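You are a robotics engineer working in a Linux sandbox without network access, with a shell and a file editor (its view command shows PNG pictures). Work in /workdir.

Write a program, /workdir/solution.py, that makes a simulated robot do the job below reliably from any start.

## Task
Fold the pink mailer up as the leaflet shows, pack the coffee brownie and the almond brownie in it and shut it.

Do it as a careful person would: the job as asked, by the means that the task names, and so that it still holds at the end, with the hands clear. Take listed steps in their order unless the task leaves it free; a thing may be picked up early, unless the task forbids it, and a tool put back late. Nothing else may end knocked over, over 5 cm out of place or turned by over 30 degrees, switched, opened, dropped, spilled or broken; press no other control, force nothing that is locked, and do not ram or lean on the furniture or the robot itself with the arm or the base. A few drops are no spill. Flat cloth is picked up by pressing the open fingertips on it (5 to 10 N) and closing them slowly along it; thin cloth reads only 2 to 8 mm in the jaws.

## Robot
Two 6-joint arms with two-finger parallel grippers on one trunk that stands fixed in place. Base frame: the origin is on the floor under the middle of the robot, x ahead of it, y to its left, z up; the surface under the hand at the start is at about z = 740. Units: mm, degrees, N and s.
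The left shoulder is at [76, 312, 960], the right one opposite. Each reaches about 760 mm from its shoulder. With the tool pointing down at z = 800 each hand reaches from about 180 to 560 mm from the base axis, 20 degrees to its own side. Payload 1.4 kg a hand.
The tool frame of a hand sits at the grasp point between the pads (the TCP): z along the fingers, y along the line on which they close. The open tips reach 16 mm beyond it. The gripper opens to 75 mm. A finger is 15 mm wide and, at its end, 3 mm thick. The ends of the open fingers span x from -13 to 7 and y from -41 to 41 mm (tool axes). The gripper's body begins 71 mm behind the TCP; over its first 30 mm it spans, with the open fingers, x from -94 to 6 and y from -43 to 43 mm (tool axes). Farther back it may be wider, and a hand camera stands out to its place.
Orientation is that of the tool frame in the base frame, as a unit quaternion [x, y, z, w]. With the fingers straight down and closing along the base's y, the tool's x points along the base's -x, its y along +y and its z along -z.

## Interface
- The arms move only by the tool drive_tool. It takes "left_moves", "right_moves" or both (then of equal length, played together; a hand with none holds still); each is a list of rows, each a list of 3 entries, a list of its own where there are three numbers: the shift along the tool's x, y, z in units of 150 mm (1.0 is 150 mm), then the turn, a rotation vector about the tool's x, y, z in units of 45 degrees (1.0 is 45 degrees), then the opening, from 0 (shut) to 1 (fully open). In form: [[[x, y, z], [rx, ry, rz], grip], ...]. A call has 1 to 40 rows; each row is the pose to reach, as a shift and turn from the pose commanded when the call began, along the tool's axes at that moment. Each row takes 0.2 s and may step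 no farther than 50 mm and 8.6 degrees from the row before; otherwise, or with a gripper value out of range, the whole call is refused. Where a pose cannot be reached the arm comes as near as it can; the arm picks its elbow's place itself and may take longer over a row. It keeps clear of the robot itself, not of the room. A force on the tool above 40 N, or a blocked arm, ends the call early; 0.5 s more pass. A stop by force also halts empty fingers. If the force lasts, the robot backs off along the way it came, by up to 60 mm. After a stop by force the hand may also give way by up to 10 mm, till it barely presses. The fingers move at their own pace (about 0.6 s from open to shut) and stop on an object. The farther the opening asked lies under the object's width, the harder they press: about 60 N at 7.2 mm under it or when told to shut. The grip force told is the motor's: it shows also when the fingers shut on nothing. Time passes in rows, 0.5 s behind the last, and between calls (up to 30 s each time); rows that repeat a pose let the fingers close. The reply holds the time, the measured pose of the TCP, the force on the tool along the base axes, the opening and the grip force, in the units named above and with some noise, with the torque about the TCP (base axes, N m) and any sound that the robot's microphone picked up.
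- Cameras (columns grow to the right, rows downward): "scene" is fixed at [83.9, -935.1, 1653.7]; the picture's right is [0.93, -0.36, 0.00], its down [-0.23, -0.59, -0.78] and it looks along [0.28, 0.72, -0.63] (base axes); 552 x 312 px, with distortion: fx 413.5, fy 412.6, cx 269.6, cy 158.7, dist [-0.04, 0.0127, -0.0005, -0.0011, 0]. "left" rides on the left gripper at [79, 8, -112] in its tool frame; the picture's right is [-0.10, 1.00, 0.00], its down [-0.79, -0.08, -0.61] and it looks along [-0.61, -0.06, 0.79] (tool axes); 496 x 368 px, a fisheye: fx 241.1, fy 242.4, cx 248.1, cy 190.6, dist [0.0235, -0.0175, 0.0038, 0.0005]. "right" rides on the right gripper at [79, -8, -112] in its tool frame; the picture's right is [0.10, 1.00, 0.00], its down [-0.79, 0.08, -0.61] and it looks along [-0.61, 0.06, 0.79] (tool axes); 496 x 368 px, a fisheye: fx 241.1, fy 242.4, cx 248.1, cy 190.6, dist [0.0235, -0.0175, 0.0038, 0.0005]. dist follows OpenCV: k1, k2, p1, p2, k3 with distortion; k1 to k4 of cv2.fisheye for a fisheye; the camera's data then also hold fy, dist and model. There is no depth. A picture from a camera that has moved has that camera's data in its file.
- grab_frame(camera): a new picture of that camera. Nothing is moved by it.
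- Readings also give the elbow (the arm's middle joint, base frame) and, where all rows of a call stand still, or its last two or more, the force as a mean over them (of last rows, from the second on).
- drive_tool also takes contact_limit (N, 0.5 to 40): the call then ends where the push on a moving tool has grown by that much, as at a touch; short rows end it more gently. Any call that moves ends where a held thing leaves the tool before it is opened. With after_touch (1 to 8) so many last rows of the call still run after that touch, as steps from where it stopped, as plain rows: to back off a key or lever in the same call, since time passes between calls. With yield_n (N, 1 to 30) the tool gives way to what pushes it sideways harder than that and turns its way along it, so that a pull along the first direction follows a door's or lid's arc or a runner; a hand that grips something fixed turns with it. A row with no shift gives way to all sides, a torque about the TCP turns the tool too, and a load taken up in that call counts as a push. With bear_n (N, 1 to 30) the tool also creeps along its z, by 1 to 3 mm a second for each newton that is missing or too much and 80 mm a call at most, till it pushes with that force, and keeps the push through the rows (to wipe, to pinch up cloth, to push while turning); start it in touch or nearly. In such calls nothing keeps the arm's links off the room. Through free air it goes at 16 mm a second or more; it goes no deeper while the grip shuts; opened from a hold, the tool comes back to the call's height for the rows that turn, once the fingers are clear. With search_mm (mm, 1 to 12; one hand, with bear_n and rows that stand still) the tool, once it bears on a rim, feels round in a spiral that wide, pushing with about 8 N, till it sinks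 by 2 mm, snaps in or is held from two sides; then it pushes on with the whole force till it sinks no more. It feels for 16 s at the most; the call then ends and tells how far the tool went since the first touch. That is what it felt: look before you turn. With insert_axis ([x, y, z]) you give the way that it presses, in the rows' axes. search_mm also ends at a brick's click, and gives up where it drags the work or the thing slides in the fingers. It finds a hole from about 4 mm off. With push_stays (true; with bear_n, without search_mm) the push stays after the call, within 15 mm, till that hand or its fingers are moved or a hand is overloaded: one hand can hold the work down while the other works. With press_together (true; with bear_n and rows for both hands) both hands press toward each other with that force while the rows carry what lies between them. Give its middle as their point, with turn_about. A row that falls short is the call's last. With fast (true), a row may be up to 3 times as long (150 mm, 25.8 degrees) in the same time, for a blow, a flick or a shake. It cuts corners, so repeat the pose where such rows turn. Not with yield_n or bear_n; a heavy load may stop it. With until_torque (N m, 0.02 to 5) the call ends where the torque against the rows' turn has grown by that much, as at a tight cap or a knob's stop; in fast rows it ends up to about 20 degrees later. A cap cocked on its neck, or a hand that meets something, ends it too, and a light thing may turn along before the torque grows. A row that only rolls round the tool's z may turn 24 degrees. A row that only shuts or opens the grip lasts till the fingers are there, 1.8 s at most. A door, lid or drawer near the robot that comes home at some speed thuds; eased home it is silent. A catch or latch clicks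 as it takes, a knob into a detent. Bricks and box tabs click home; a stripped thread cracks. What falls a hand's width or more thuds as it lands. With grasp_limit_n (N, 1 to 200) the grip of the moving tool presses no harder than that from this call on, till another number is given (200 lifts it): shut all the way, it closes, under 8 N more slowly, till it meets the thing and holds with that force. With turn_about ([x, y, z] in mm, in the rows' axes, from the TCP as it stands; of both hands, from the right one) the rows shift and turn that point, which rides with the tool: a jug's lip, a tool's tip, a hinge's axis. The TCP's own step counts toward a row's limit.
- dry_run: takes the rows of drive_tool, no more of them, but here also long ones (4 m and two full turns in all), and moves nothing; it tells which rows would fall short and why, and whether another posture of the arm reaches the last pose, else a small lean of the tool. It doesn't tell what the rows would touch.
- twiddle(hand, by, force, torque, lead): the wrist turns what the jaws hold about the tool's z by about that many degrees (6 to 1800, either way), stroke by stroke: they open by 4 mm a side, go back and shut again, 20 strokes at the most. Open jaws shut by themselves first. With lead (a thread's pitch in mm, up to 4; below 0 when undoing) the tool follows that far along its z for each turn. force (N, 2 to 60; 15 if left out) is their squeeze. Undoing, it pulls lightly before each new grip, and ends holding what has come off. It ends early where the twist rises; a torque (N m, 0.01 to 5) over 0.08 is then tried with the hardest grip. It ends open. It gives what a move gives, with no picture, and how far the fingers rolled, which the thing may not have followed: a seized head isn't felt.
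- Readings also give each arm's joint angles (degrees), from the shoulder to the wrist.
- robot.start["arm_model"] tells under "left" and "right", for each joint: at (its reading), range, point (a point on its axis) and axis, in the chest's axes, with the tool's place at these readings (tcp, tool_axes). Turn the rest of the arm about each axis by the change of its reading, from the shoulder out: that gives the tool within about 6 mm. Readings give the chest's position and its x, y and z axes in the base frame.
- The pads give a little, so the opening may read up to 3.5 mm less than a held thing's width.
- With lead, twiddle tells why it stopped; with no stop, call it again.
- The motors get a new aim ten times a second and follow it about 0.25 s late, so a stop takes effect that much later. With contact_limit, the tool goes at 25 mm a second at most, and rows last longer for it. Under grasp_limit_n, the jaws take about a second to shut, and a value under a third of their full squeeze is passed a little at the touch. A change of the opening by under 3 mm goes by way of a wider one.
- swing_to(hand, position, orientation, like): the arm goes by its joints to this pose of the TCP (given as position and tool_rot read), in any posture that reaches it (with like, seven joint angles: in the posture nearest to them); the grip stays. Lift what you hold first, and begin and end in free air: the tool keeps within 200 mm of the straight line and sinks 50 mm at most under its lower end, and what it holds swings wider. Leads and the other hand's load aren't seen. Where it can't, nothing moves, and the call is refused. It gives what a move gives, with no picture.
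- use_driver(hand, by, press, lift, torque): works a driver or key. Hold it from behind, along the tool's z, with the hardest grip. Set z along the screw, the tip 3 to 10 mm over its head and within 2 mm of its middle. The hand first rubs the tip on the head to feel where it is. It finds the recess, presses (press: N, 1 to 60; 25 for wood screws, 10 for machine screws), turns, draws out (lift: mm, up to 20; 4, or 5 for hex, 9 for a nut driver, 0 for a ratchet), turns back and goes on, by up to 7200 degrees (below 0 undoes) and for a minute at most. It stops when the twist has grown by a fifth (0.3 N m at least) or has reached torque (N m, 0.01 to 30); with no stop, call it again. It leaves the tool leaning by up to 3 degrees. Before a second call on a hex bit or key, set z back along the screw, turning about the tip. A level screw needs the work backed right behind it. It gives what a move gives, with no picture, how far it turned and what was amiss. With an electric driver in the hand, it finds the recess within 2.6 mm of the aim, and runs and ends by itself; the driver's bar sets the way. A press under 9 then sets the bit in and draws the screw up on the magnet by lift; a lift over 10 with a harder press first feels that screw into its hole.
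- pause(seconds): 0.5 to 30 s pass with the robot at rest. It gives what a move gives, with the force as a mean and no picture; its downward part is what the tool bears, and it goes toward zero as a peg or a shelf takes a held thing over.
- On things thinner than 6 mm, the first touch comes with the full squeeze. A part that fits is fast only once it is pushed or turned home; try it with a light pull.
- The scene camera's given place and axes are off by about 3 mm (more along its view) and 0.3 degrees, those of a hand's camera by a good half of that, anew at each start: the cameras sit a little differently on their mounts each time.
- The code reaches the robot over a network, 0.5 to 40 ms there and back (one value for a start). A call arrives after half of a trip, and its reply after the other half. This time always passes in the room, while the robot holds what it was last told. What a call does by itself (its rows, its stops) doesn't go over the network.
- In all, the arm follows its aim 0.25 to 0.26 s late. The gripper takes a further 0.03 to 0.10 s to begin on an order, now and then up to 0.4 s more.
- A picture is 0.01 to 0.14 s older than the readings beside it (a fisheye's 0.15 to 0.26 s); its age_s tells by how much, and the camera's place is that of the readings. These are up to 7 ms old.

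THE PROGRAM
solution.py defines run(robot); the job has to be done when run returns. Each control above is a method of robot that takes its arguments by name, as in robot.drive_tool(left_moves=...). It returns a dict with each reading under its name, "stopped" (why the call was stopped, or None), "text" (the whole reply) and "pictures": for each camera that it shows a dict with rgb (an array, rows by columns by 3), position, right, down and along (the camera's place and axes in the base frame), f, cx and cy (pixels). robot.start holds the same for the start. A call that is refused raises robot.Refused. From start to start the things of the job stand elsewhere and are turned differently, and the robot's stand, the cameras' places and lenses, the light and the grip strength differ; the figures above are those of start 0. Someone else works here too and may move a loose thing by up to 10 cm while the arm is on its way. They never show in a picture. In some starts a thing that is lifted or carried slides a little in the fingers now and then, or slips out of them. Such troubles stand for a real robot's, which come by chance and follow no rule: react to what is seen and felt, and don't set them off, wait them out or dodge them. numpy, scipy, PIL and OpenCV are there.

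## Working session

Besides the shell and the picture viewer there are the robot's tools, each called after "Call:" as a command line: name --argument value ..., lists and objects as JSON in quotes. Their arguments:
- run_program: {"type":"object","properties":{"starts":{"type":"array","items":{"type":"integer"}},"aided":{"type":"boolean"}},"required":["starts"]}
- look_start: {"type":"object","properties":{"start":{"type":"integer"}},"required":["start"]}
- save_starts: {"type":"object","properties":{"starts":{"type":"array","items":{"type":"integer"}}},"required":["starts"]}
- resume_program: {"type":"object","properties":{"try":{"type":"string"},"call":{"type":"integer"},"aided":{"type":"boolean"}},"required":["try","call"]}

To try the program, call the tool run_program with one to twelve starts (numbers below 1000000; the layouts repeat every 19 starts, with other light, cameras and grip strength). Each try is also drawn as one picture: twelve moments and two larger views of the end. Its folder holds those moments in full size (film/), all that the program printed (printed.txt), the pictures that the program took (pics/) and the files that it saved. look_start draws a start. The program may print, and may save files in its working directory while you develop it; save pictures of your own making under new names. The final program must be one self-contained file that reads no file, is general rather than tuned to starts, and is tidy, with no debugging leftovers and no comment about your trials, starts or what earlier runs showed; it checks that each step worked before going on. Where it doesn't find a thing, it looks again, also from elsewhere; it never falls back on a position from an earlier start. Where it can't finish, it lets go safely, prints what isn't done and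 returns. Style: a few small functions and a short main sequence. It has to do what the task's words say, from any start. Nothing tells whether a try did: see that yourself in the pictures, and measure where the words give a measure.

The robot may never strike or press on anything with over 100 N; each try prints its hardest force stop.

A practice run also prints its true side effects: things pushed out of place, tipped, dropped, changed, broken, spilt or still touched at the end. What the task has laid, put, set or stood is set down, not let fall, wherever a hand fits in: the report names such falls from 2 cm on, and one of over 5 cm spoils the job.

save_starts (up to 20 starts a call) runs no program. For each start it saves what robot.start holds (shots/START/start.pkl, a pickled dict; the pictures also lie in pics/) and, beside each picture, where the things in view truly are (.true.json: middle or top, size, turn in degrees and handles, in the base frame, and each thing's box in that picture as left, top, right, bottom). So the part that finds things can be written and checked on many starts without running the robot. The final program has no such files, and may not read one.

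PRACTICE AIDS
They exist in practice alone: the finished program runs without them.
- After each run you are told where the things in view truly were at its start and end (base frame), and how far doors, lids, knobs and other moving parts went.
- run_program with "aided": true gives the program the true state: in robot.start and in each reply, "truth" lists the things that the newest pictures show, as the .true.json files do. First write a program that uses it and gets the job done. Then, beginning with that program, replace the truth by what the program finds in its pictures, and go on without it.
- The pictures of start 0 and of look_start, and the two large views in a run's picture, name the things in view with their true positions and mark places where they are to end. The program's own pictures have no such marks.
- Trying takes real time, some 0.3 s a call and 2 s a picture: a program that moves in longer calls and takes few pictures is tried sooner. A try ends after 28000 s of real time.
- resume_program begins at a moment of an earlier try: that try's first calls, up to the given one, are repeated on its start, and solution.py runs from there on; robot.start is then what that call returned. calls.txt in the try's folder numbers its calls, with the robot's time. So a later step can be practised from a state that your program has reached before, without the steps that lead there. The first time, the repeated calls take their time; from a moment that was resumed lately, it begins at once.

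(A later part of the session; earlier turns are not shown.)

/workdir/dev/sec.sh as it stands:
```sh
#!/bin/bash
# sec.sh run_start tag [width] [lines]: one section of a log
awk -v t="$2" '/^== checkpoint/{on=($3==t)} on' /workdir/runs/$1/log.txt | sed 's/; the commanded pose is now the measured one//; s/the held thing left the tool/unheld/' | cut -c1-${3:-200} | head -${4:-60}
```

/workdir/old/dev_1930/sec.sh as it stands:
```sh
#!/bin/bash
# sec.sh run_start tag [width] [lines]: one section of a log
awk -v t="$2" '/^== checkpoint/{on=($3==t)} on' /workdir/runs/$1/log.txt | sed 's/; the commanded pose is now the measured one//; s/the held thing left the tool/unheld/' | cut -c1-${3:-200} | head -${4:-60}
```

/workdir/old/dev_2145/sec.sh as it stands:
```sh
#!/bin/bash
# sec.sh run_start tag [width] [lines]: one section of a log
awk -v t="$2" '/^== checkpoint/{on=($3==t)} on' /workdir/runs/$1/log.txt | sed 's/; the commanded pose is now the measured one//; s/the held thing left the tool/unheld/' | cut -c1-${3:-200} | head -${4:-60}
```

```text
truly, parts that move: pink mailer left front ear turns from 90 (shut) to 0 (open) degrees: -0 at the start, -12 to 170.7 on the way, 89.5 at the end; pink mailer left wall top turns from 90 (shut) to 0 (open) degrees: 0 at the start, -1.6 to 80.4 on the way, 78.8 at the end; pink mailer left outer wall turns from 90 (shut) to 0 (open) degrees: 0 at the start, -0.7 to 90.5 on the way, 89.6 at the end; pink mailer left inner wall turns from 90 (shut) to 0 (open) degrees: 0 at the start, 0 to 135.3 on the way, 100.4 at the end; pink mailer front wall turns from 90 (shut) to 0 (open) degrees: 0 at the start, -0.2 to 140.8 on the way, 84 at the end; pink mailer left back ear turns from 90 (shut) to 0 (open) degrees: 0 at the start,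 -1.1 to 165.2 on the way, 89.5 at the end; pink mailer right front ear turns from 90 (shut) to 0 (open) degrees: -0 at the start, -12 to 167.7 on the way, 89.5 at the end; pink mailer back wall turns from 90 (shut) to 0 (open) degrees: -0 at the start, -0 to 135.1 on the way, 88.4 at the end

start 26: the program ran to its end; ended at 1130 s after 522 calls; force stops 0; side effects: none; picture: runs/053_start26/film.png
truly, at the start (base frame, mm): pink mailer middle [331.0, 7.0, 741.0], turned -101.0 degrees; coffee brownie middle [500.0, 230.0, 750.0], turned -65.0 degrees; pink mailer inside top [335.0, 6.0, 743.0], turned -101.0 degrees; almond brownie middle [292.0, -304.0, 750.0], turned -6.0 degrees; pink mailer right front ear middle [218.0, -96.0, 741.0], turned to -0.0 degrees (shut 90.0, open 0.0); pink mailer right outer wall middle [307.0, -120.0, 741.0], turned to 0.0 degrees (shut 90.0, open 0.0); pink mailer right wall top middle [300.0, -155.0, 741.0], turned to 0.0 degrees (shut 90.0, open 0.0); pink mailer front wall middle [240.0, 25.0, 741.0], turned to 0.0 degrees (shut 90.0, open 0.0); pink mailer right inner wall middle [294.0, -188.0, 741.0], turned to 0.0 degrees (shut 90.0, open 0.0); pink mailer right back ear middle [398.0, -130.0, 741.0], turned to 0.0 degrees (shut 90.0, open 0.0); pink mailer back wall middle [423.0, -10.0, 741.0], turned to -0.0 degrees (shut 90.0, open 0.0); pink mailer left front ear middle [264.0, 145.0, 741.0], turned to -0.0 degrees (shut 90.0, open 0.0); pink mailer left outer wall middle [356.0, 135.0, 741.0], turned to 0.0 degrees (shut 90.0, open 0.0); pink mailer right lid wing middle [493.0, -136.0, 741.0], turned to 0.0 degrees (shut 90.0, open 0.0); pink mailer lid middle [513.0, -28.0, 741.0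], turned to -0.0 degrees (shut 90.0, open 0.0); pink mailer left back ear middle [444.0, 110.0, 741.0], turned to 0.0 degrees (shut 90.0, open 0.0)
truly, at the end (base frame, mm): pink mailer right wall top middle [425.0, -89.0, 805.0], turned to 81.2 degrees (shut 90.0, open 0.0); pink mailer left wall top middle [446.0, 100.0, 805.0], turned to 85.9 degrees (shut 90.0, open 0.0); pink mailer left front ear middle [410.0, 104.0, 774.0], turned to 89.5 degrees (shut 90.0, open 0.0); pink mailer right lid wing middle [428.0, -82.0, 779.0], turned to 89.0 degrees (shut 90.0, open 0.0); pink mailer right outer wall middle [424.0, -93.0, 773.0], turned to 89.6 degrees (shut 90.0, open 0.0); pink mailer left lid wing middle [449.0, 92.0, 779.0], turned to 89.0 degrees (shut 90.0, open 0.0); pink mailer right inner wall middle [425.0, -86.0, 775.0], turned to 98.1 degrees (shut 90.0, open 0.0); pink mailer left outer wall middle [447.0, 103.0, 773.0], turned to 89.5 degrees (shut 90.0, open 0.0); pink mailer left inner wall middle [446.0, 96.0, 774.0], turned to 93.4 degrees (shut 90.0, open 0.0); pink mailer right front ear middle [388.0, -85.0, 774.0], turned to 89.5 degrees (shut 90.0, open 0.0); pink mailer lid middle [439.0, 5.0, 803.0], turned to 93.3 degrees (shut 90.0, open 0.0); pink mailer tuck flap middle [382.0, 11.0, 773.0], turned to 93.4 degrees (shut 90.0, open 0.0); pink mailer front wall middle [371.0, 13.0, 773.0], turned to 84.2 degrees (shut 90.0, open 0.0); pink mailer back wall middle [497.0, -2.0, 773.0], turned to 88.6 degrees (shut 90.0, open 0.0); leaflet middle [736.0, 12.0, 873.0], turned -93.0 degrees
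truly, parts that move: pink mailer right front ear turns from 90 (shut) to 0 (open) degrees: -0 at the start, -8.9 to 171.6 on the way, 89.5 at the end; pink mailer right outer wall turns from 90 (shut) to 0 (open) degrees: 0 at the start, -0.1 to 90.5 on the way, 89.6 at the end; pink mailer right wall top turns from 90 (shut) to 0 (open) degrees: 0 at the start, -1.5 to 81.7 on the way, 81.2 at the end; pink mailer front wall turns from 90 (shut) to 0 (open) degrees: 0 at the start, 0 to 139.3 on the way, 84.2 at the end; pink mailer right inner wall turns from 90 (shut) to 0 (open) degrees: 0 at the start, 0 to 137 on the way, 98.1 at the end; pink mailer right back ear turns from 90 (shut) to 0 (open) degrees: 0 at the start, -0.1 to 172 on the way, 89.5 at the end; pink mailer back wall turns from 90 (shut) to 0 (open) degrees: -0 at the start, -0 to 134.2 on the way, 88.6 at the end; pink mailer left front ear turns from 90 (shut) to 0 (open) degrees: -0 at the start, -8.9 to 170 on the way, 89.5 at the end

start 28: the program ran to its end; ended at 1384 s after 681 calls; force stops 0; side effects: none; picture: runs/053_start28/film.png
truly, at the start (base frame, mm): pink mailer middle [249.0, 32.0, 741.0], turned -97.0 degrees; coffee brownie middle [300.0, 433.0, 750.0], turned 175.0 degrees; pink mailer inside top [253.0, 32.0, 743.0], turned -97.0 degrees; almond brownie middle [431.0, -300.0, 750.0], turned 26.0 degrees; pink mailer left inner wall middle [272.0, 230.0, 741.0], turned to 0.0 degrees (shut 90.0, open 0.0); pink mailer left back ear middle [354.0, 143.0, 741.0], turned to 0.0 degrees (shut 90.0, open 0.0); pink mailer left wall top middle [268.0, 196.0, 741.0], turned to 0.0 degrees (shut 90.0, open 0.0); pink mailer left outer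 wall middle [264.0, 162.0, 741.0], turned to 0.0 degrees (shut 90.0, open 0.0); pink mailer right outer wall middle [234.0, -97.0, 741.0], turned to 0.0 degrees (shut 90.0, open 0.0); pink mailer right back ear middle [326.0, -100.0, 741.0], turned to 0.0 degrees (shut 90.0, open 0.0); pink mailer left lid wing middle [446.0, 121.0, 741.0], turned to 0.0 degrees (shut 90.0, open 0.0); pink mailer right wall top middle [230.0, -131.0, 741.0], turned to 0.0 degrees (shut 90.0, open 0.0); pink mailer right inner wall middle [226.0, -165.0, 741.0], turned to 0.0 degrees (shut 90.0, open 0.0); pink mailer back wall middle [342.0, 22.0, 741.0], turned to -0.0 degrees (shut 90.0, open 0.0); pink mailer right front ear middle [144.0, -79.0, 741.0], turned to -0.0 degrees (shut 90.0, open 0.0); pink mailer front wall middle [157.0, 43.0, 741.0], turned to 0.0 degrees (shut 90.0, open 0.0)
truly, at the end (base frame, mm): pink mailer middle [415.0, -42.0, 741.0], turned -83.0 degrees; coffee brownie middle [393.0, -35.0, 753.0], turned 97.0 degrees; pink mailer inside top [419.0, -41.0, 743.0], turned -83.0 degrees; almond brownie middle [446.0, -43.0, 753.0], turned 96.0 degrees; pink mailer left lid wing middle [435.0, 66.0, 861.0], turned to 41.1 degrees (shut 90.0, open 0.0); pink mailer right lid wing middle [460.0, -142.0, 861.0], turned to 39.1 degrees (shut 90.0, open 0.0); pink mailer tuck flap middle [424.0, -40.0, 912.0], turned to 98.2 degrees (shut 90.0, open 0.0); pink mailer left wall top middle [403.0, 53.0, 804.0], turned to 93.8 degrees (shut 90.0, open 0.0); pink mailer right wall top middle [426.0, -136.0, 804.0], turned to 93.6 degrees (shut 90.0, open 0.0); pink mailer lid middle [462.0, -36.0, 863.0], turned to 11.1 degrees (shut 90.0, open 0.0); pink mailer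 right front ear middle [389.0, -140.0, 774.0], turned to 89.5 degrees (shut 90.0, open 0.0); pink mailer left front ear middle [367.0, 49.0, 774.0], turned to 89.5 degrees (shut 90.0, open 0.0); pink mailer left outer wall middle [403.0, 56.0, 773.0], turned to 89.6 degrees (shut 90.0, open 0.0); pink mailer left inner wall middle [404.0, 49.0, 773.0], turned to 85.6 degrees (shut 90.0, open 0.0); pink mailer right outer wall middle [426.0, -139.0, 773.0], turned to 89.6 degrees (shut 90.0, open 0.0); pink mailer right inner wall middle [425.0, -132.0, 773.0], turned to 85.7 degrees (shut 90.0, open 0.0)
truly, parts that move: pink mailer left inner wall turns from 90 (shut) to 0 (open) degrees: 0 at the start, 0 to 111 on the way, 85.6 at the end; pink mailer left back ear turns from 90 (shut) to 0 (open) degrees: 0 at the start, -1.4 to 165.5 on the way, 89.6 at the end; pink mailer left wall top turns from 90 (shut) to 0 (open) degrees: 0 at the start, -1 to 94.9 on the way, 93.8 at the end; pink mailer left outer wall turns from 90 (shut) to 0 (open) degrees: 0 at the start, -0.1 to 90.9 on the way, 89.6 at the end; pink mailer right outer wall turns from 90 (shut) to 0 (open) degrees: 0 at the start, -0.1 to 90.4 on the way, 89.6 at the end; pink mailer right back ear turns from 90 (shut) to 0 (open) degrees: 0 at the start, -3.5 to 169.6 on the way, 89.6 at the end; pink mailer left lid wing turns from 90 (shut) to 0 (open) degrees: 0 at the start, -1.5 to 89.7 on the way, 41.1 at the end; pink mailer right wall top turns from 90 (shut) to 0 (open) degrees: 0 at the start, -1.6 to 94.9 on the way, 93.6 at the end
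first tuck spoilt on purpose
NotDone('the lid is not shut with its tuck inside')

start 30: the program ran to its end; ended at 1103 s after 514 calls; force stops 1, the hardest at 40 N; side effects: none; picture: runs/053_start30/film.png
truly, at the start (base frame, mm): pink mailer middle [362.0, -17.0, 741.0], turned -96.0 degrees; coffee brownie middle [528.0, 272.0, 750.0], turned 90.0 degrees; pink mailer inside top [366.0, -17.0, 743.0], turned -96.0 degrees; almond brownie middle [318.0, -287.0, 750.0], turned -1.0 degrees; pink mailer left front ear middle [283.0, 115.0, 741.0], turned to -0.0 degrees (shut 90.0, open 0.0); pink mailer left outer wall middle [375.0, 113.0, 741.0], turned to 0.0 degrees (shut 90.0, open 0.0); pink mailer left wall top middle [379.0, 147.0, 741.0], turned to 0.0 degrees (shut 90.0, open 0.0); pink mailer left inner wall middle [382.0, 181.0, 741.0], turned to 0.0 degrees (shut 90.0, open 0.0); pink mailer right outer wall middle [348.0, -146.0, 741.0], turned to 0.0 degrees (shut 90.0, open 0.0); pink mailer front wall middle [269.0, -7.0, 741.0], turned to 0.0 degrees (shut 90.0, open 0.0); pink mailer right front ear middle [258.0, -129.0, 741.0], turned to -0.0 degrees (shut 90.0, open 0.0); pink mailer right wall top middle [345.0, -181.0, 741.0], turned to 0.0 degrees (shut 90.0, open 0.0); pink mailer right inner wall middle [341.0, -215.0, 741.0], turned to 0.0 degrees (shut 90.0, open 0.0); pink mailer left back ear middle [465.0, 96.0, 741.0], turned to 0.0 degrees (shut 90.0, open 0.0); pink mailer right back ear middle [440.0, -148.0, 741.0], turned to 0.0 degrees (shut 90.0, open 0.0); pink mailer back wall middle [454.0, -26.0, 741.0], turned to -0.0 degrees (shut 90.0, open 0.0)
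truly, at the end (base frame, mm): pink mailer right wall top middle [428.0, -103.0, 805.0], turned to 83.8 degrees (shut 90.0, open 0.0); pink mailer left wall top middle [449.0, 87.0, 805.0], turned to 89.5 degrees (shut 90.0, open 0.0); pink mailer right lid wing middle [433.0, -95.0, 779.0], turned to 89.0 degrees (shut 90.0, open 0.0); pink mailer right outer wall middle [427.0, -106.0, 773.0], turned to 89.6 degrees (shut 90.0, open 0.0); pink mailer right inner wall middle [428.0, -99.0, 774.0], turned to 95.6 degrees (shut 90.0, open 0.0); pink mailer right front ear middle [391.0, -98.0, 774.0], turned to 89.5 degrees (shut 90.0, open 0.0); pink mailer left front ear middle [413.0, 91.0, 774.0], turned to 89.5 degrees (shut 90.0, open 0.0); pink mailer left lid wing middle [453.0, 78.0, 779.0], turned to 89.0 degrees (shut 90.0, open 0.0); pink mailer left outer wall middle [450.0, 90.0, 773.0], turned to 89.5 degrees (shut 90.0, open 0.0); pink mailer left inner wall middle [449.0, 83.0, 774.0], turned to 89.9 degrees (shut 90.0, open 0.0); pink mailer lid middle [443.0, -9.0, 803.0], turned to 94.8 degrees (shut 90.0, open 0.0); pink mailer tuck flap middle [386.0, -2.0, 773.0], turned to 91.9 degrees (shut 90.0, open 0.0); pink mailer back wall middle [501.0, -15.0, 773.0], turned to 86.9 degrees (shut 90.0, open 0.0); pink mailer front wall middle [374.0, -1.0, 773.0], turned to 84.5 degrees (shut 90.0, open 0.0); leaflet middle [801.0, -10.0, 873.0], turned -89.0 degrees
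truly, parts that move: pink mailer left front ear turns from 90 (shut) to 0 (open) degrees: -0 at the start, -10.8 to 171.9 on the way, 89.5 at the end; pink mailer left outer wall turns from 90 (shut) to 0 (open) degrees: 0 at the start, -0.1 to 90.8 on the way, 89.5 at the end; pink mailer left wall top turns from 90 (shut) to 0 (open) degrees: 0 at the start, -2.9 to 89.7 on the way, 89.5 at the end; pink mailer left inner wall turns from 90 (shut) to 0 (open) degrees: 0 at the start, 0 to 114.6 on the way, 89.9 at the end; pink mailer right outer wall turns from 90 (shut) to 0 (open) degrees: 0 at the start, -0.8 to 90.5 on the way, 89.6 at the end; pink mailer front wall turns from 90 (shut) to 0 (open) degrees: 0 at the start, -0.3 to 140.2 on the way, 84.5 at the end; pink mailer right front ear turns from 90 (shut) to 0 (open) degrees: -0 at the start, -10.8 to 172 on the way, 89.5 at the end; pink mailer right wall top turns from 90 (shut) to 0 (open) degrees: 0 at the start, -2 to 83.9 on the way, 83.8 at the end

start 31: the program ran to its end; ended at 1240 s after 588 calls; force stops 0; side effects: none; picture: runs/053_start31/film.png
truly, at the start (base frame, mm): pink mailer middle [337.0, -119.0, 741.0], turned -9.0 degrees; coffee brownie middle [323.0, 410.0, 750.0], turned -45.0 degrees; pink mailer inside top [338.0, -115.0, 743.0], turned -9.0 degrees; almond brownie middle [318.0, -401.0, 750.0], turned 97.0 degrees; pink mailer front wall middle [323.0, -211.0, 741.0], turned to 0.0 degrees (shut 90.0, open 0.0); pink mailer left front ear middle [202.0, -190.0, 741.0], turned to -0.0 degrees (shut 90.0, open 0.0); pink mailer right front ear middle [444.0, -229.0, 741.0], turned to -0.0 degrees (shut 90.0, open 0.0); pink mailer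 left outer wall middle [209.0, -99.0, 741.0], turned to 0.0 degrees (shut 90.0, open 0.0); pink mailer right outer wall middle [466.0, -140.0, 741.0], turned to 0.0 degrees (shut 90.0, open 0.0); pink mailer left wall top middle [175.0, -93.0, 741.0], turned to 0.0 degrees (shut 90.0, open 0.0); pink mailer tuck flap middle [381.0, 150.0, 741.0], turned to -0.0 degrees (shut 90.0, open 0.0); pink mailer right wall top middle [500.0, -145.0, 741.0], turned to 0.0 degrees (shut 90.0, open 0.0); pink mailer back wall middle [352.0, -27.0, 741.0], turned to -0.0 degrees (shut 90.0, open 0.0); pink mailer left inner wall middle [141.0, -88.0, 741.0], turned to 0.0 degrees (shut 90.0, open 0.0); pink mailer right inner wall middle [534.0, -151.0, 741.0], turned to 0.0 degrees (shut 90.0, open 0.0); pink mailer left back ear middle [231.0, -9.0, 741.0], turned to 0.0 degrees (shut 90.0, open 0.0)
truly, at the end (base frame, mm): pink mailer middle [491.0, -48.0, 741.0], turned -88.0 degrees; coffee brownie middle [468.0, -43.0, 753.0], turned -87.0 degrees; pink mailer inside top [495.0, -48.0, 743.0], turned -88.0 degrees; almond brownie middle [520.0, -54.0, 753.0], turned -88.0 degrees; pink mailer left lid wing middle [519.0, 54.0, 858.0], turned to 53.0 degrees (shut 90.0, open 0.0); pink mailer right lid wing middle [528.0, -149.0, 858.0], turned to 49.3 degrees (shut 90.0, open 0.0); pink mailer tuck flap middle [499.0, -48.0, 910.0], turned to 94.1 degrees (shut 90.0, open 0.0); pink mailer left wall top middle [487.0, 47.0, 805.0], turned to 89.8 degrees (shut 90.0, open 0.0); pink mailer right wall top middle [495.0, -144.0, 805.0], turned to 83.5 degrees (shut 90.0, open 0.0); pink mailer right front ear middle [458.0, -145.0, 774.0], turned to 89.5 degrees (shut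 90.0, open 0.0); pink mailer left front ear middle [450.0, 45.0, 774.0], turned to 89.5 degrees (shut 90.0, open 0.0); pink mailer left outer wall middle [487.0, 50.0, 773.0], turned to 89.5 degrees (shut 90.0, open 0.0); pink mailer right outer wall middle [495.0, -147.0, 773.0], turned to 89.6 degrees (shut 90.0, open 0.0); pink mailer right inner wall middle [495.0, -140.0, 774.0], turned to 95.8 degrees (shut 90.0, open 0.0); pink mailer left inner wall middle [488.0, 43.0, 774.0], turned to 89.6 degrees (shut 90.0, open 0.0); pink mailer lid middle [541.0, -47.0, 862.0], turned to 19.7 degrees (shut 90.0, open 0.0)
truly, parts that move: pink mailer front wall turns from 90 (shut) to 0 (open) degrees: 0 at the start, 0 to 140.6 on the way, 84.5 at the end; pink mailer left front ear turns from 90 (shut) to 0 (open) degrees: -0 at the start, -11.6 to 165.4 on the way, 89.5 at the end; pink mailer right front ear turns from 90 (shut) to 0 (open) degrees: -0 at the start, -11.6 to 171.8 on the way, 89.5 at the end; pink mailer left outer wall turns from 90 (shut) to 0 (open) degrees: 0 at the start, -0.1 to 90.7 on the way, 89.5 at the end; pink mailer right outer wall turns from 90 (shut) to 0 (open) degrees: 0 at the start, -0.1 to 90.4 on the way, 89.6 at the end; pink mailer left wall top turns from 90 (shut) to 0 (open) degrees: 0 at the start, -1.7 to 89.8 on the way, 89.8 at the end; pink mailer tuck flap turns from 90 (shut) to 0 (open) degrees: -0 at the start, -3.5 to 158.3 on the way, 94.1 at the end; pink mailer right wall top turns from 90 (shut) to 0 (open) degrees: 0 at the start, -1.8 to 83.7 on the way, 83.5 at the end
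NotDone('the lid is not shut with its tuck inside')

start 33: the program ran to its end; ended at 1420 s after 665 calls; force stops 0; side effects: none; picture: runs/053_start33/film.png
truly, at the start (base frame, mm): pink mailer middle [475.0, 228.0, 741.0], turned 143.0 degrees; coffee brownie middle [444.0, 541.0, 750.0], turned 91.0 degrees; pink mailer inside top [472.0, 224.0, 743.0], turned 143.0 degrees; almond brownie middle [480.0, -241.0, 750.0], turned 124.0 degrees; pink mailer right back ear middle [322.0, 228.0, 741.0], turned to 0.0 degrees (shut 90.0, open 0.0); pink mailer right wall top middle [343.0, 327.0, 741.0], turned to 0.0 degrees (shut 90.0, open 0.0); pink mailer right outer wall middle [371.0, 306.0, 741.0], turned to 0.0 degrees (shut 90.0, open 0.0); pink mailer right inner wall middle [316.0, 348.0, 741.0], turned to 0.0 degrees (shut 90.0, open 0.0); pink mailer right lid wing middle [275.0, 146.0, 741.0], turned to 0.0 degrees (shut 90.0, open 0.0); pink mailer back wall middle [419.0, 153.0, 741.0], turned to -0.0 degrees (shut 90.0, open 0.0); pink mailer right front ear middle [433.0, 375.0, 741.0], turned to -0.0 degrees (shut 90.0, open 0.0); pink mailer lid middle [363.0, 80.0, 741.0], turned to 0.0 degrees (shut 90.0, open 0.0); pink mailer front wall middle [531.0, 301.0, 741.0], turned to 0.0 degrees (shut 90.0, open 0.0); pink mailer tuck flap middle [310.0, 11.0, 741.0], turned to -0.0 degrees (shut 90.0, open 0.0); pink mailer left back ear middle [517.0, 81.0, 741.0], turned to 0.0 degrees (shut 90.0, open 0.0); pink mailer left lid wing middle [451.0, 13.0, 741.0], turned to 0.0 degrees (shut 90.0, open 0.0)
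truly, at the end (base frame, mm): pink mailer middle [502.0, -3.0, 741.0], turned -86.0 degrees; coffee brownie middle [473.0, 8.0, 753.0], turned -87.0 degrees; pink mailer inside top [506.0, -2.0, 743.0], turned -86.0 degrees; almond brownie middle [524.0, -2.0, 753.0], turned -88.0 degrees; pink mailer left lid wing middle [525.0, 100.0, 858.0], turned to 52.1 degrees (shut 90.0, open 0.0); pink mailer right lid wing middle [539.0, -103.0, 858.0], turned to 49.3 degrees (shut 90.0, open 0.0); pink mailer tuck flap middle [507.0, -2.0, 912.0], turned to 90.6 degrees (shut 90.0, open 0.0); pink mailer left wall top middle [496.0, 92.0, 805.0], turned to 85.9 degrees (shut 90.0, open 0.0); pink mailer right wall top middle [508.0, -98.0, 805.0], turned to 84.3 degrees (shut 90.0, open 0.0); pink mailer left front ear middle [459.0, 90.0, 774.0], turned to 89.5 degrees (shut 90.0, open 0.0); pink mailer left outer wall middle [496.0, 96.0, 773.0], turned to 89.5 degrees (shut 90.0, open 0.0); pink mailer right front ear middle [470.0, -100.0, 774.0], turned to 89.5 degrees (shut 90.0, open 0.0); pink mailer left inner wall middle [496.0, 89.0, 774.0], turned to 93.4 degrees (shut 90.0, open 0.0); pink mailer lid middle [550.0, 0.0, 862.0], turned to 18.2 degrees (shut 90.0, open 0.0); pink mailer right outer wall middle [508.0, -101.0, 773.0], turned to 89.6 degrees (shut 90.0, open 0.0); pink mailer right inner wall middle [507.0, -94.0, 774.0], turned to 95.0 degrees (shut 90.0, open 0.0)
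truly, parts that move: pink mailer right back ear turns from 90 (shut) to 0 (open) degrees: 0 at the start, -0.2 to 168.2 on the way, 89.5 at the end; pink mailer right wall top turns from 90 (shut) to 0 (open) degrees: 0 at the start, -1.7 to 84.4 on the way, 84.3 at the end; pink mailer right outer wall turns from 90 (shut) to 0 (open) degrees: 0 at the start, -0.1 to 90.5 on the way, 89.6 at the end; pink mailer right inner wall turns from 90 (shut) to 0 (open) degrees: 0 at the start, 0 to 113.5 on the way, 95 at the end; pink mailer right lid wing turns from 90 (shut) to 0 (open) degrees: 0 at the start, 0 to 95.2 on the way, 49.3 at the end; pink mailer back wall turns from 90 (shut) to 0 (open) degrees: -0 at the start, -0.1 to 133.4 on the way, 87.5 at the end; pink mailer right front ear turns from 90 (shut) to 0 (open) degrees: -0 at the start, -11.3 to 172 on the way, 89.5 at the end; pink mailer lid turns from 90 (shut) to 0 (open) degrees: 0 at the start, -16.5 to 42.9 on the way, 18.2 at the end
first tuck spoilt on purpose
NotDone('the lid is not shut with its tuck inside')

start 35: the program ran to its end; ended at 1209 s after 548 calls; force stops 0; side effects: none; picture: runs/053_start35/film.png
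truly, at the start (base frame, mm): pink mailer middle [463.0, 158.0, 741.0], turned -84.0 degrees; coffee brownie middle [456.0, 499.0, 750.0], turned 53.0 degrees; pink mailer inside top [467.0, 158.0, 743.0], turned -84.0 degrees; almond brownie middle [698.0, -103.0, 750.0], turned 130.0 degrees; pink mailer left front ear middle [360.0, 270.0, 741.0], turned to -0.0 degrees (shut 90.0, open 0.0); pink mailer left inner wall middle [443.0, 356.0, 741.0], turned to 0.0 degrees (shut 90.0, open 0.0); pink mailer left wall top middle [447.0, 322.0, 741.0], turned to 0.0 degrees (shut 90.0, open 0.0); pink mailer left outer wall middle [450.0, 287.0, 741.0], turned to 0.0 degrees (shut 90.0, open 0.0); pink mailer right inner wall middle [483.0, -40.0, 741.0], turned to 0.0 degrees (shut 90.0, open 0.0)
truly, at the end (base frame, mm): pink mailer middle [495.0, -21.0, 741.0], turned -83.0 degrees; coffee brownie middle [469.0, -20.0, 753.0], turned -83.0 degrees; pink mailer inside top [499.0, -21.0, 743.0], turned -83.0 degrees; almond brownie middle [520.0, -24.0, 753.0], turned -85.0 degrees; pink mailer left lid wing middle [512.0, 83.0, 858.0], turned to 51.9 degrees (shut 90.0, open 0.0); pink mailer right lid wing middle [538.0, -119.0, 858.0], turned to 49.2 degrees (shut 90.0, open 0.0); pink mailer left wall top middle [483.0, 73.0, 805.0], turned to 87.6 degrees (shut 90.0, open 0.0); pink mailer tuck flap middle [499.0, -21.0, 911.0], turned to 91.7 degrees (shut 90.0, open 0.0); pink mailer right wall top middle [506.0, -116.0, 805.0], turned to 87.8 degrees (shut 90.0, open 0.0); pink mailer left front ear middle [446.0, 69.0, 774.0], turned to 89.5 degrees (shut 90.0, open 0.0); pink mailer right front ear middle [469.0, -120.0, 774.0], turned to 89.5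 degrees (shut 90.0, open 0.0); pink mailer left outer wall middle [483.0, 76.0, 773.0], turned to 89.5 degrees (shut 90.0, open 0.0); pink mailer left inner wall middle [484.0, 69.0, 774.0], turned to 91.8 degrees (shut 90.0, open 0.0); pink mailer lid middle [542.0, -16.0, 862.0], turned to 19.4 degrees (shut 90.0, open 0.0); pink mailer right outer wall middle [507.0, -119.0, 773.0], turned to 89.5 degrees (shut 90.0, open 0.0); pink mailer right inner wall middle [506.0, -112.0, 774.0], turned to 91.5 degrees (shut 90.0, open 0.0)
truly, parts that move: pink mailer left front ear turns from 90 (shut) to 0 (open) degrees: -0 at the start, -12.2 to 172 on the way, 89.5 at the end; pink mailer left inner wall turns from 90 (shut) to 0 (open) degrees: 0 at the start, 0 to 117.5 on the way, 91.8 at the end; pink mailer left wall top turns from 90 (shut) to 0 (open) degrees: 0 at the start, -1.8 to 88.7 on the way, 87.6 at the end; pink mailer left outer wall turns from 90 (shut) to 0 (open) degrees: 0 at the start, -0.4 to 90.8 on the way, 89.5 at the end; pink mailer right inner wall turns from 90 (shut) to 0 (open) degrees: 0 at the start, 0 to 112.7 on the way, 91.5 at the end; pink mailer left back ear turns from 90 (shut) to 0 (open) degrees: 0 at the start, 0 to 163.5 on the way, 89.5 at the end; pink mailer front wall turns from 90 (shut) to 0 (open) degrees: 0 at the start, -1.2 to 140.9 on the way, 84.3 at the end; pink mailer back wall turns from 90 (shut) to 0 (open) degrees: -0 at the start, -0 to 134 on the way, 86.9 at the end
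first tuck spoilt on purpose
NotDone('the lid is not shut with its tuck inside')
```

```bash
cd /workdir/dev; F='s/[LR][fb]e=[0-9]*\(\[[-0-9]*\]\)\? \?//g; s/[LR][ori]=[0-9]*\(\[[-0-9]*\]\)\? \?//g'; for s in 20 31; do echo "== $s"; ./sec.sh 053_start$s shut_lid 330 48 | sed "$F" | cut -c1-200; done
```

```text
== 20
== checkpoint shut_lid call 558 t=1140.5
#563 fit 0.96 0.1s true(461,-2,-91) err(0.7,-1.3,0.1) 
#568 gripped 2.2 2.2: box=458,7,-91,0 alm=488,4,752,84 cof=436,12,752,90 | l tip(-106,70,128) off(1,1,-1) F(0,0,1) g2 | r tip(105,70,129) off(-1,0,-1) F(0,0,1) g2
#569 lowered:  | l tip(-85,-1,100) off(0,-4,0) F(0,5,-3) g2 | r tip(87,-1,100) off(2,-4,1) F(-1,6,-3) g2
#570 left the wing:  | r tip(224,-67,131) off(4,8,1) F(0,-2,1) g30
#572 on tuck: 
#573 left the wing:  | l tip(-221,-67,134) off(-3,8,5) F(0,-1,0) g30
#578 propped:  | l tip(-93,-47,62) off(-8,-8,-2) F(5,2,-15) g0
#589 tuck folded [ 0.   0.8 -1.1]:  | r tip(11,18,123) off(1,17,11) F(-1,2,-2) g23
#591 unpropped:  | l tip(-173,-32,98) off(-5,9,3) F(2,-1,-1) g0 | r tip(9,15,120) off(-2,13,9) F(0,-1,-2) g24
#592 pressed:  | l tip(-174,-37,99) off(-5,4,4) F(3,0,-2) g0 | r tip(6,-8,95) off(-4,43,29) F(-1,-5,-16) g71
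#593 lid free:  | r tip(8,-39,133) off(-2,12,8) F(0,-2,-2) g70
#599 fit 0.93 0.8s true(408,-44,-88) err(-1.6,-3.0,-0.3) Lid=19 Tk=92[88] Rw=49[89] Lw=52[89] 
#599 fit 0.93 0.9s true(408,-44,-88) err(-1.6,-3.0,-0.3) Lid=19 Tk=92[88] Rw=49[89] Lw=52[89] 
#599 fit 0.93 0.6s true(408,-44,-88) err(-1.6,-3.0,-0.3) Lid=19 Tk=92[88] Rw=49[89] Lw=52[89] 
#599 fit 0.93 0.7s true(408,-44,-88) err(-1.6,-3.0,-0.3) Lid=19 Tk=92[88] Rw=49[89] Lw=52[89] 
#599 fit 0.93 0.7s true(408,-44,-88) err(-2.1,-2.2,0.2) Lid=19 Tk=92 Rw=49[89] Lw=52[89] 
#599 fit 0.93 0.6s true(408,-44,-88) err(-2.1,-2.2,0.2) Lid=19 Tk=92 Rw=49[89] Lw=52[89] 
#599 fit 0.69 0.8s true(408,-44,-88) err(167.8,22.5,11.7) Lid=19[82] Tk=92[82] Rw=49[89] Lw=52[89] 
#599 fit 0.92 0.6s true(408,-44,-88) err(-0.6,-3.4,0.2) Lid=19[22] Tk=92[88] Rw=49[89] Lw=52[89] 
#599 fit 0.92 0.5s true(408,-44,-88) err(-0.6,-3.4,0.2) Lid=19[22] Tk=92[88] Rw=49[89] Lw=52[89] 
#599 fit 0.92 0.5s true(408,-44,-88) err(-0.6,-3.4,0.2) Lid=19[22] Tk=92[88] Rw=49[89] Lw=52[89] 
#599 fit 0.94 0.5s true(408,-44,-88) err(-2.1,-2.3,0.2) Lid=19 Tk=92[88] Rw=49[89] Lw=52[89] 
#599 fit 0.94 0.5s true(408,-44,-88) err(-2.1,-2.3,0.2) Lid=19 Tk=92[88] Rw=49[89] Lw=52[89] 
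#599 fit 0.94 0.5s true(408,-44,-88) err(-2.1,-2.3,0.2) Lid=19 Tk=92[88] Rw=49[89] Lw=52[89] 
#604 fit 0.91 0.7s true(408,-44,-88) err(1.5,-1.5,0.2) Lid=19[22] Tk=92 Rw=49[89] Lw=52[89] 
#606 on tuck: Lid=19 Tk=92 Rw=49 Lw=52 box=406,-35,-88,0 alm=432,-36,752,86 cof=380,-32,752,92 | r tip(12,1,142) off(2,18,12) F(-1,-2,-4) g56
#612 propped:  | l tip(-89,-51,59) off(-4,-10,-4) F(2,2,-13) g0
  #614 STOPPED stopped in row 4 (right hand): unheld @ fold_tuck:9<close_lid:14<shut_lid:5
  #616 STOPPED stopped in row 4 (right hand): unheld @ fold_tuck:9<close_lid:14<shut_lid:5
#619 tuck folded [ 0.   3.6 -5.6]:  | r tip(11,20,120) off(0,18,9) F(-1,-2,-6) g23
#621 unpropped:  | l tip(-173,-36,94) off(-3,6,1) F(2,-1,-1) g0 | r tip(8,18,119) off(-2,17,7) F(0,-2,-1) g24
#622 pressed:  | l tip(-174,-41,95) off(-4,0,1) F(4,1,-2) g0 | r tip(6,8,97) off(-4,58,31) F(-3,-7,-20) g73
#623 lid free:  | r tip(7,-43,129) off(-3,8,4) F(0,-1,-2) g72
#629 fit 0.92 0.6s true(358,-57,-81) err(-0.7,-0.4,0.5) Lid=18 Tk=90[86] Rw=40[89] Lw=43[89] 
#629 fit 0.92 0.6s true(358,-57,-81) err(-0.1,0.5,-0.2) Lid=18 Tk=90[86] Rw=40[89] Lw=43[88] 
#629 fit 0.92 0.6s true(358,-57,-81) err(-0.1,0.5,-0.2) Lid=18 Tk=90[86] Rw=40[89] Lw=43[88] 
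#629 fit 0.92 0.7s true(358,-57,-81) err(-0.1,0.5,-0.2) Lid=18 Tk=90[86] Rw=40[89] Lw=43[88] 
#629 fit 0.91 0.7s true(358,-57,-81) err(-1.4,-0.9,-0.2) Lid=18[21] Tk=90[84] Rw=40[89] Lw=43[89] 
#629 fit 0.91 0.6s true(358,-57,-81) err(-1.4,-0.9,-0.2) Lid=18[21] Tk=90[84] Rw=40[89] Lw=43[89] 
#629 fit 0.91 0.6s true(358,-57,-81) err(-1.4,-0.9,-0.2) Lid=18[21] Tk=90[84] Rw=40[89] Lw=43[89] 
#629 fit 0.91 0.6s true(358,-57,-81) err(1.1,-0.9,0.3) Lid=18[21] Tk=90[85] Rw=40[89] Lw=43[88] 
#629 fit 0.91 0.6s true(358,-57,-81) err(1.1,-0.9,0.3) Lid=18[21] Tk=90[85] Rw=40[89] Lw=43[88] 
#629 fit 0.91 0.6s true(358,-57,-81) err(1.1,-0.9,0.3) Lid=18[21] Tk=90[85] Rw=40[89] Lw=43[88] 
#629 fit 0.91 0.6s true(358,-57,-81) err(-1.1,-0.5,0.3) Lid=18 Tk=90[85] Rw=40[89] Lw=43[89] 
#629 fit 0.91 0.6s true(358,-57,-81) err(-1.1,-0.5,0.3) Lid=18 Tk=90[85] Rw=40[89] Lw=43[89] 
#629 fit 0.91 0.6s true(358,-57,-81) err(-1.1,-0.5,0.3) Lid=18 Tk=90[85] Rw=40[89] Lw=43[89] 
#634 fit 0.92 0.5s true(358,-57,-81) err(-0.9,-1.4,0.5) Lid=18 Tk=90[86] Rw=40[89] Lw=43[89] 
== 31
== checkpoint shut_lid call 513 t=1060.9
#518 fit 0.98 0.2s true(444,-12,-93) err(-0.0,-0.9,0.2) 
#521 gripped 2.4 2.4: cof=424,-12,752,-92 | l tip(-103,67,129) off(4,1,1) F(-1,0,0) g2 | r tip(106,69,131) off(-1,2,1) F(0,0,0) g2
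#522 lowered:  | l tip(-87,-2,103) off(-2,-5,4) F(2,8,-4) g3 | r tip(86,1,100) off(0,-2,0) F(0,3,-2) g2
#523 left the wing:  | r tip(223,-66,132) off(4,9,3) F(0,-2,1) g30
#525 on tuck: 
#526 left the wing:  | l tip(-223,-72,128) off(-3,4,-1) F(0,-1,1) g30
#531 propped:  | l tip(-90,-43,60) off(-2,-4,-2) F(1,1,-12) g0
#542 tuck folded [ 0.   0.8 -2.7]:  | r tip(10,16,119) off(0,15,8) F(0,1,-2) g24
#544 unpropped:  | l tip(-173,-36,95) off(-2,4,1) F(1,-1,-1) g0 | r tip(9,14,119) off(-1,13,7) F(0,-1,-2) g24
#545 pressed:  | l tip(-173,-41,97) off(-2,-1,4) F(2,1,-2) g0 | r tip(5,-7,97) off(-5,43,31) F(-2,-5,-18) g72
#546 lid free:  | r tip(6,-37,125) off(-4,14,0) F(0,-2,0) g72
#552 fit 0.94 0.5s true(391,-38,-89) err(-1.6,-1.5,0.2) Lid=20 Tk=86[83] Rw=50[89] Lw=53[89] 
#557 gripped 0.0 0.0: Lid=20 Tk=86 Rw=50 Lw=53 box=393,-46,-89,0 alm=422,-52,752,-88 cof=372,-40,752,-88 | l tip(-85,26,124) off(3,1,4) F(0,1,-1) g0 | r tip(86,23,119) off(-1,-1,-2) F(0,-1,1) g0
#564 fit 0.98 0.4s true(421,-40,-89) err(-0.1,0.1,0.2) Lid=20 Tk=94 Rw=50[89] Lw=53[89] 
#569 gripped 0.0 0.0: Tk=94 box=422,-48,-89,0 alm=452,-54,752,-89 cof=400,-44,752,-88 | l tip(-89,27,123) off(0,1,3) F(0,0,-1) g0 | r tip(86,26,120) off(-2,1,-1) F(1,-2,1) g0
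#576 fit 0.99 0.3s true(455,-39,-89) err(0.9,1.1,0.5) Lid=20 Tk=94 Rw=49[89] Lw=53[89] 
#581 gripped 0.0 0.0: box=456,-47,-89,0 alm=484,-54,752,-89 cof=434,-42,752,-89 | l tip(-88,26,124) off(0,0,3) F(1,2,-2) g0 | r tip(85,28,122) off(-2,3,2) F(1,-2,1) g0
#588 fit 0.98 0.5s true(490,-40,-88) err(-0.1,-0.4,0.6) Lid=20 Tk=94 Rw=49[89] Lw=53[88] 
FAILED NotDone('the lid is not shut with its tuck inside') @ shut_lid:1646<steps:1782
wall 2062 sim 1239.5
```

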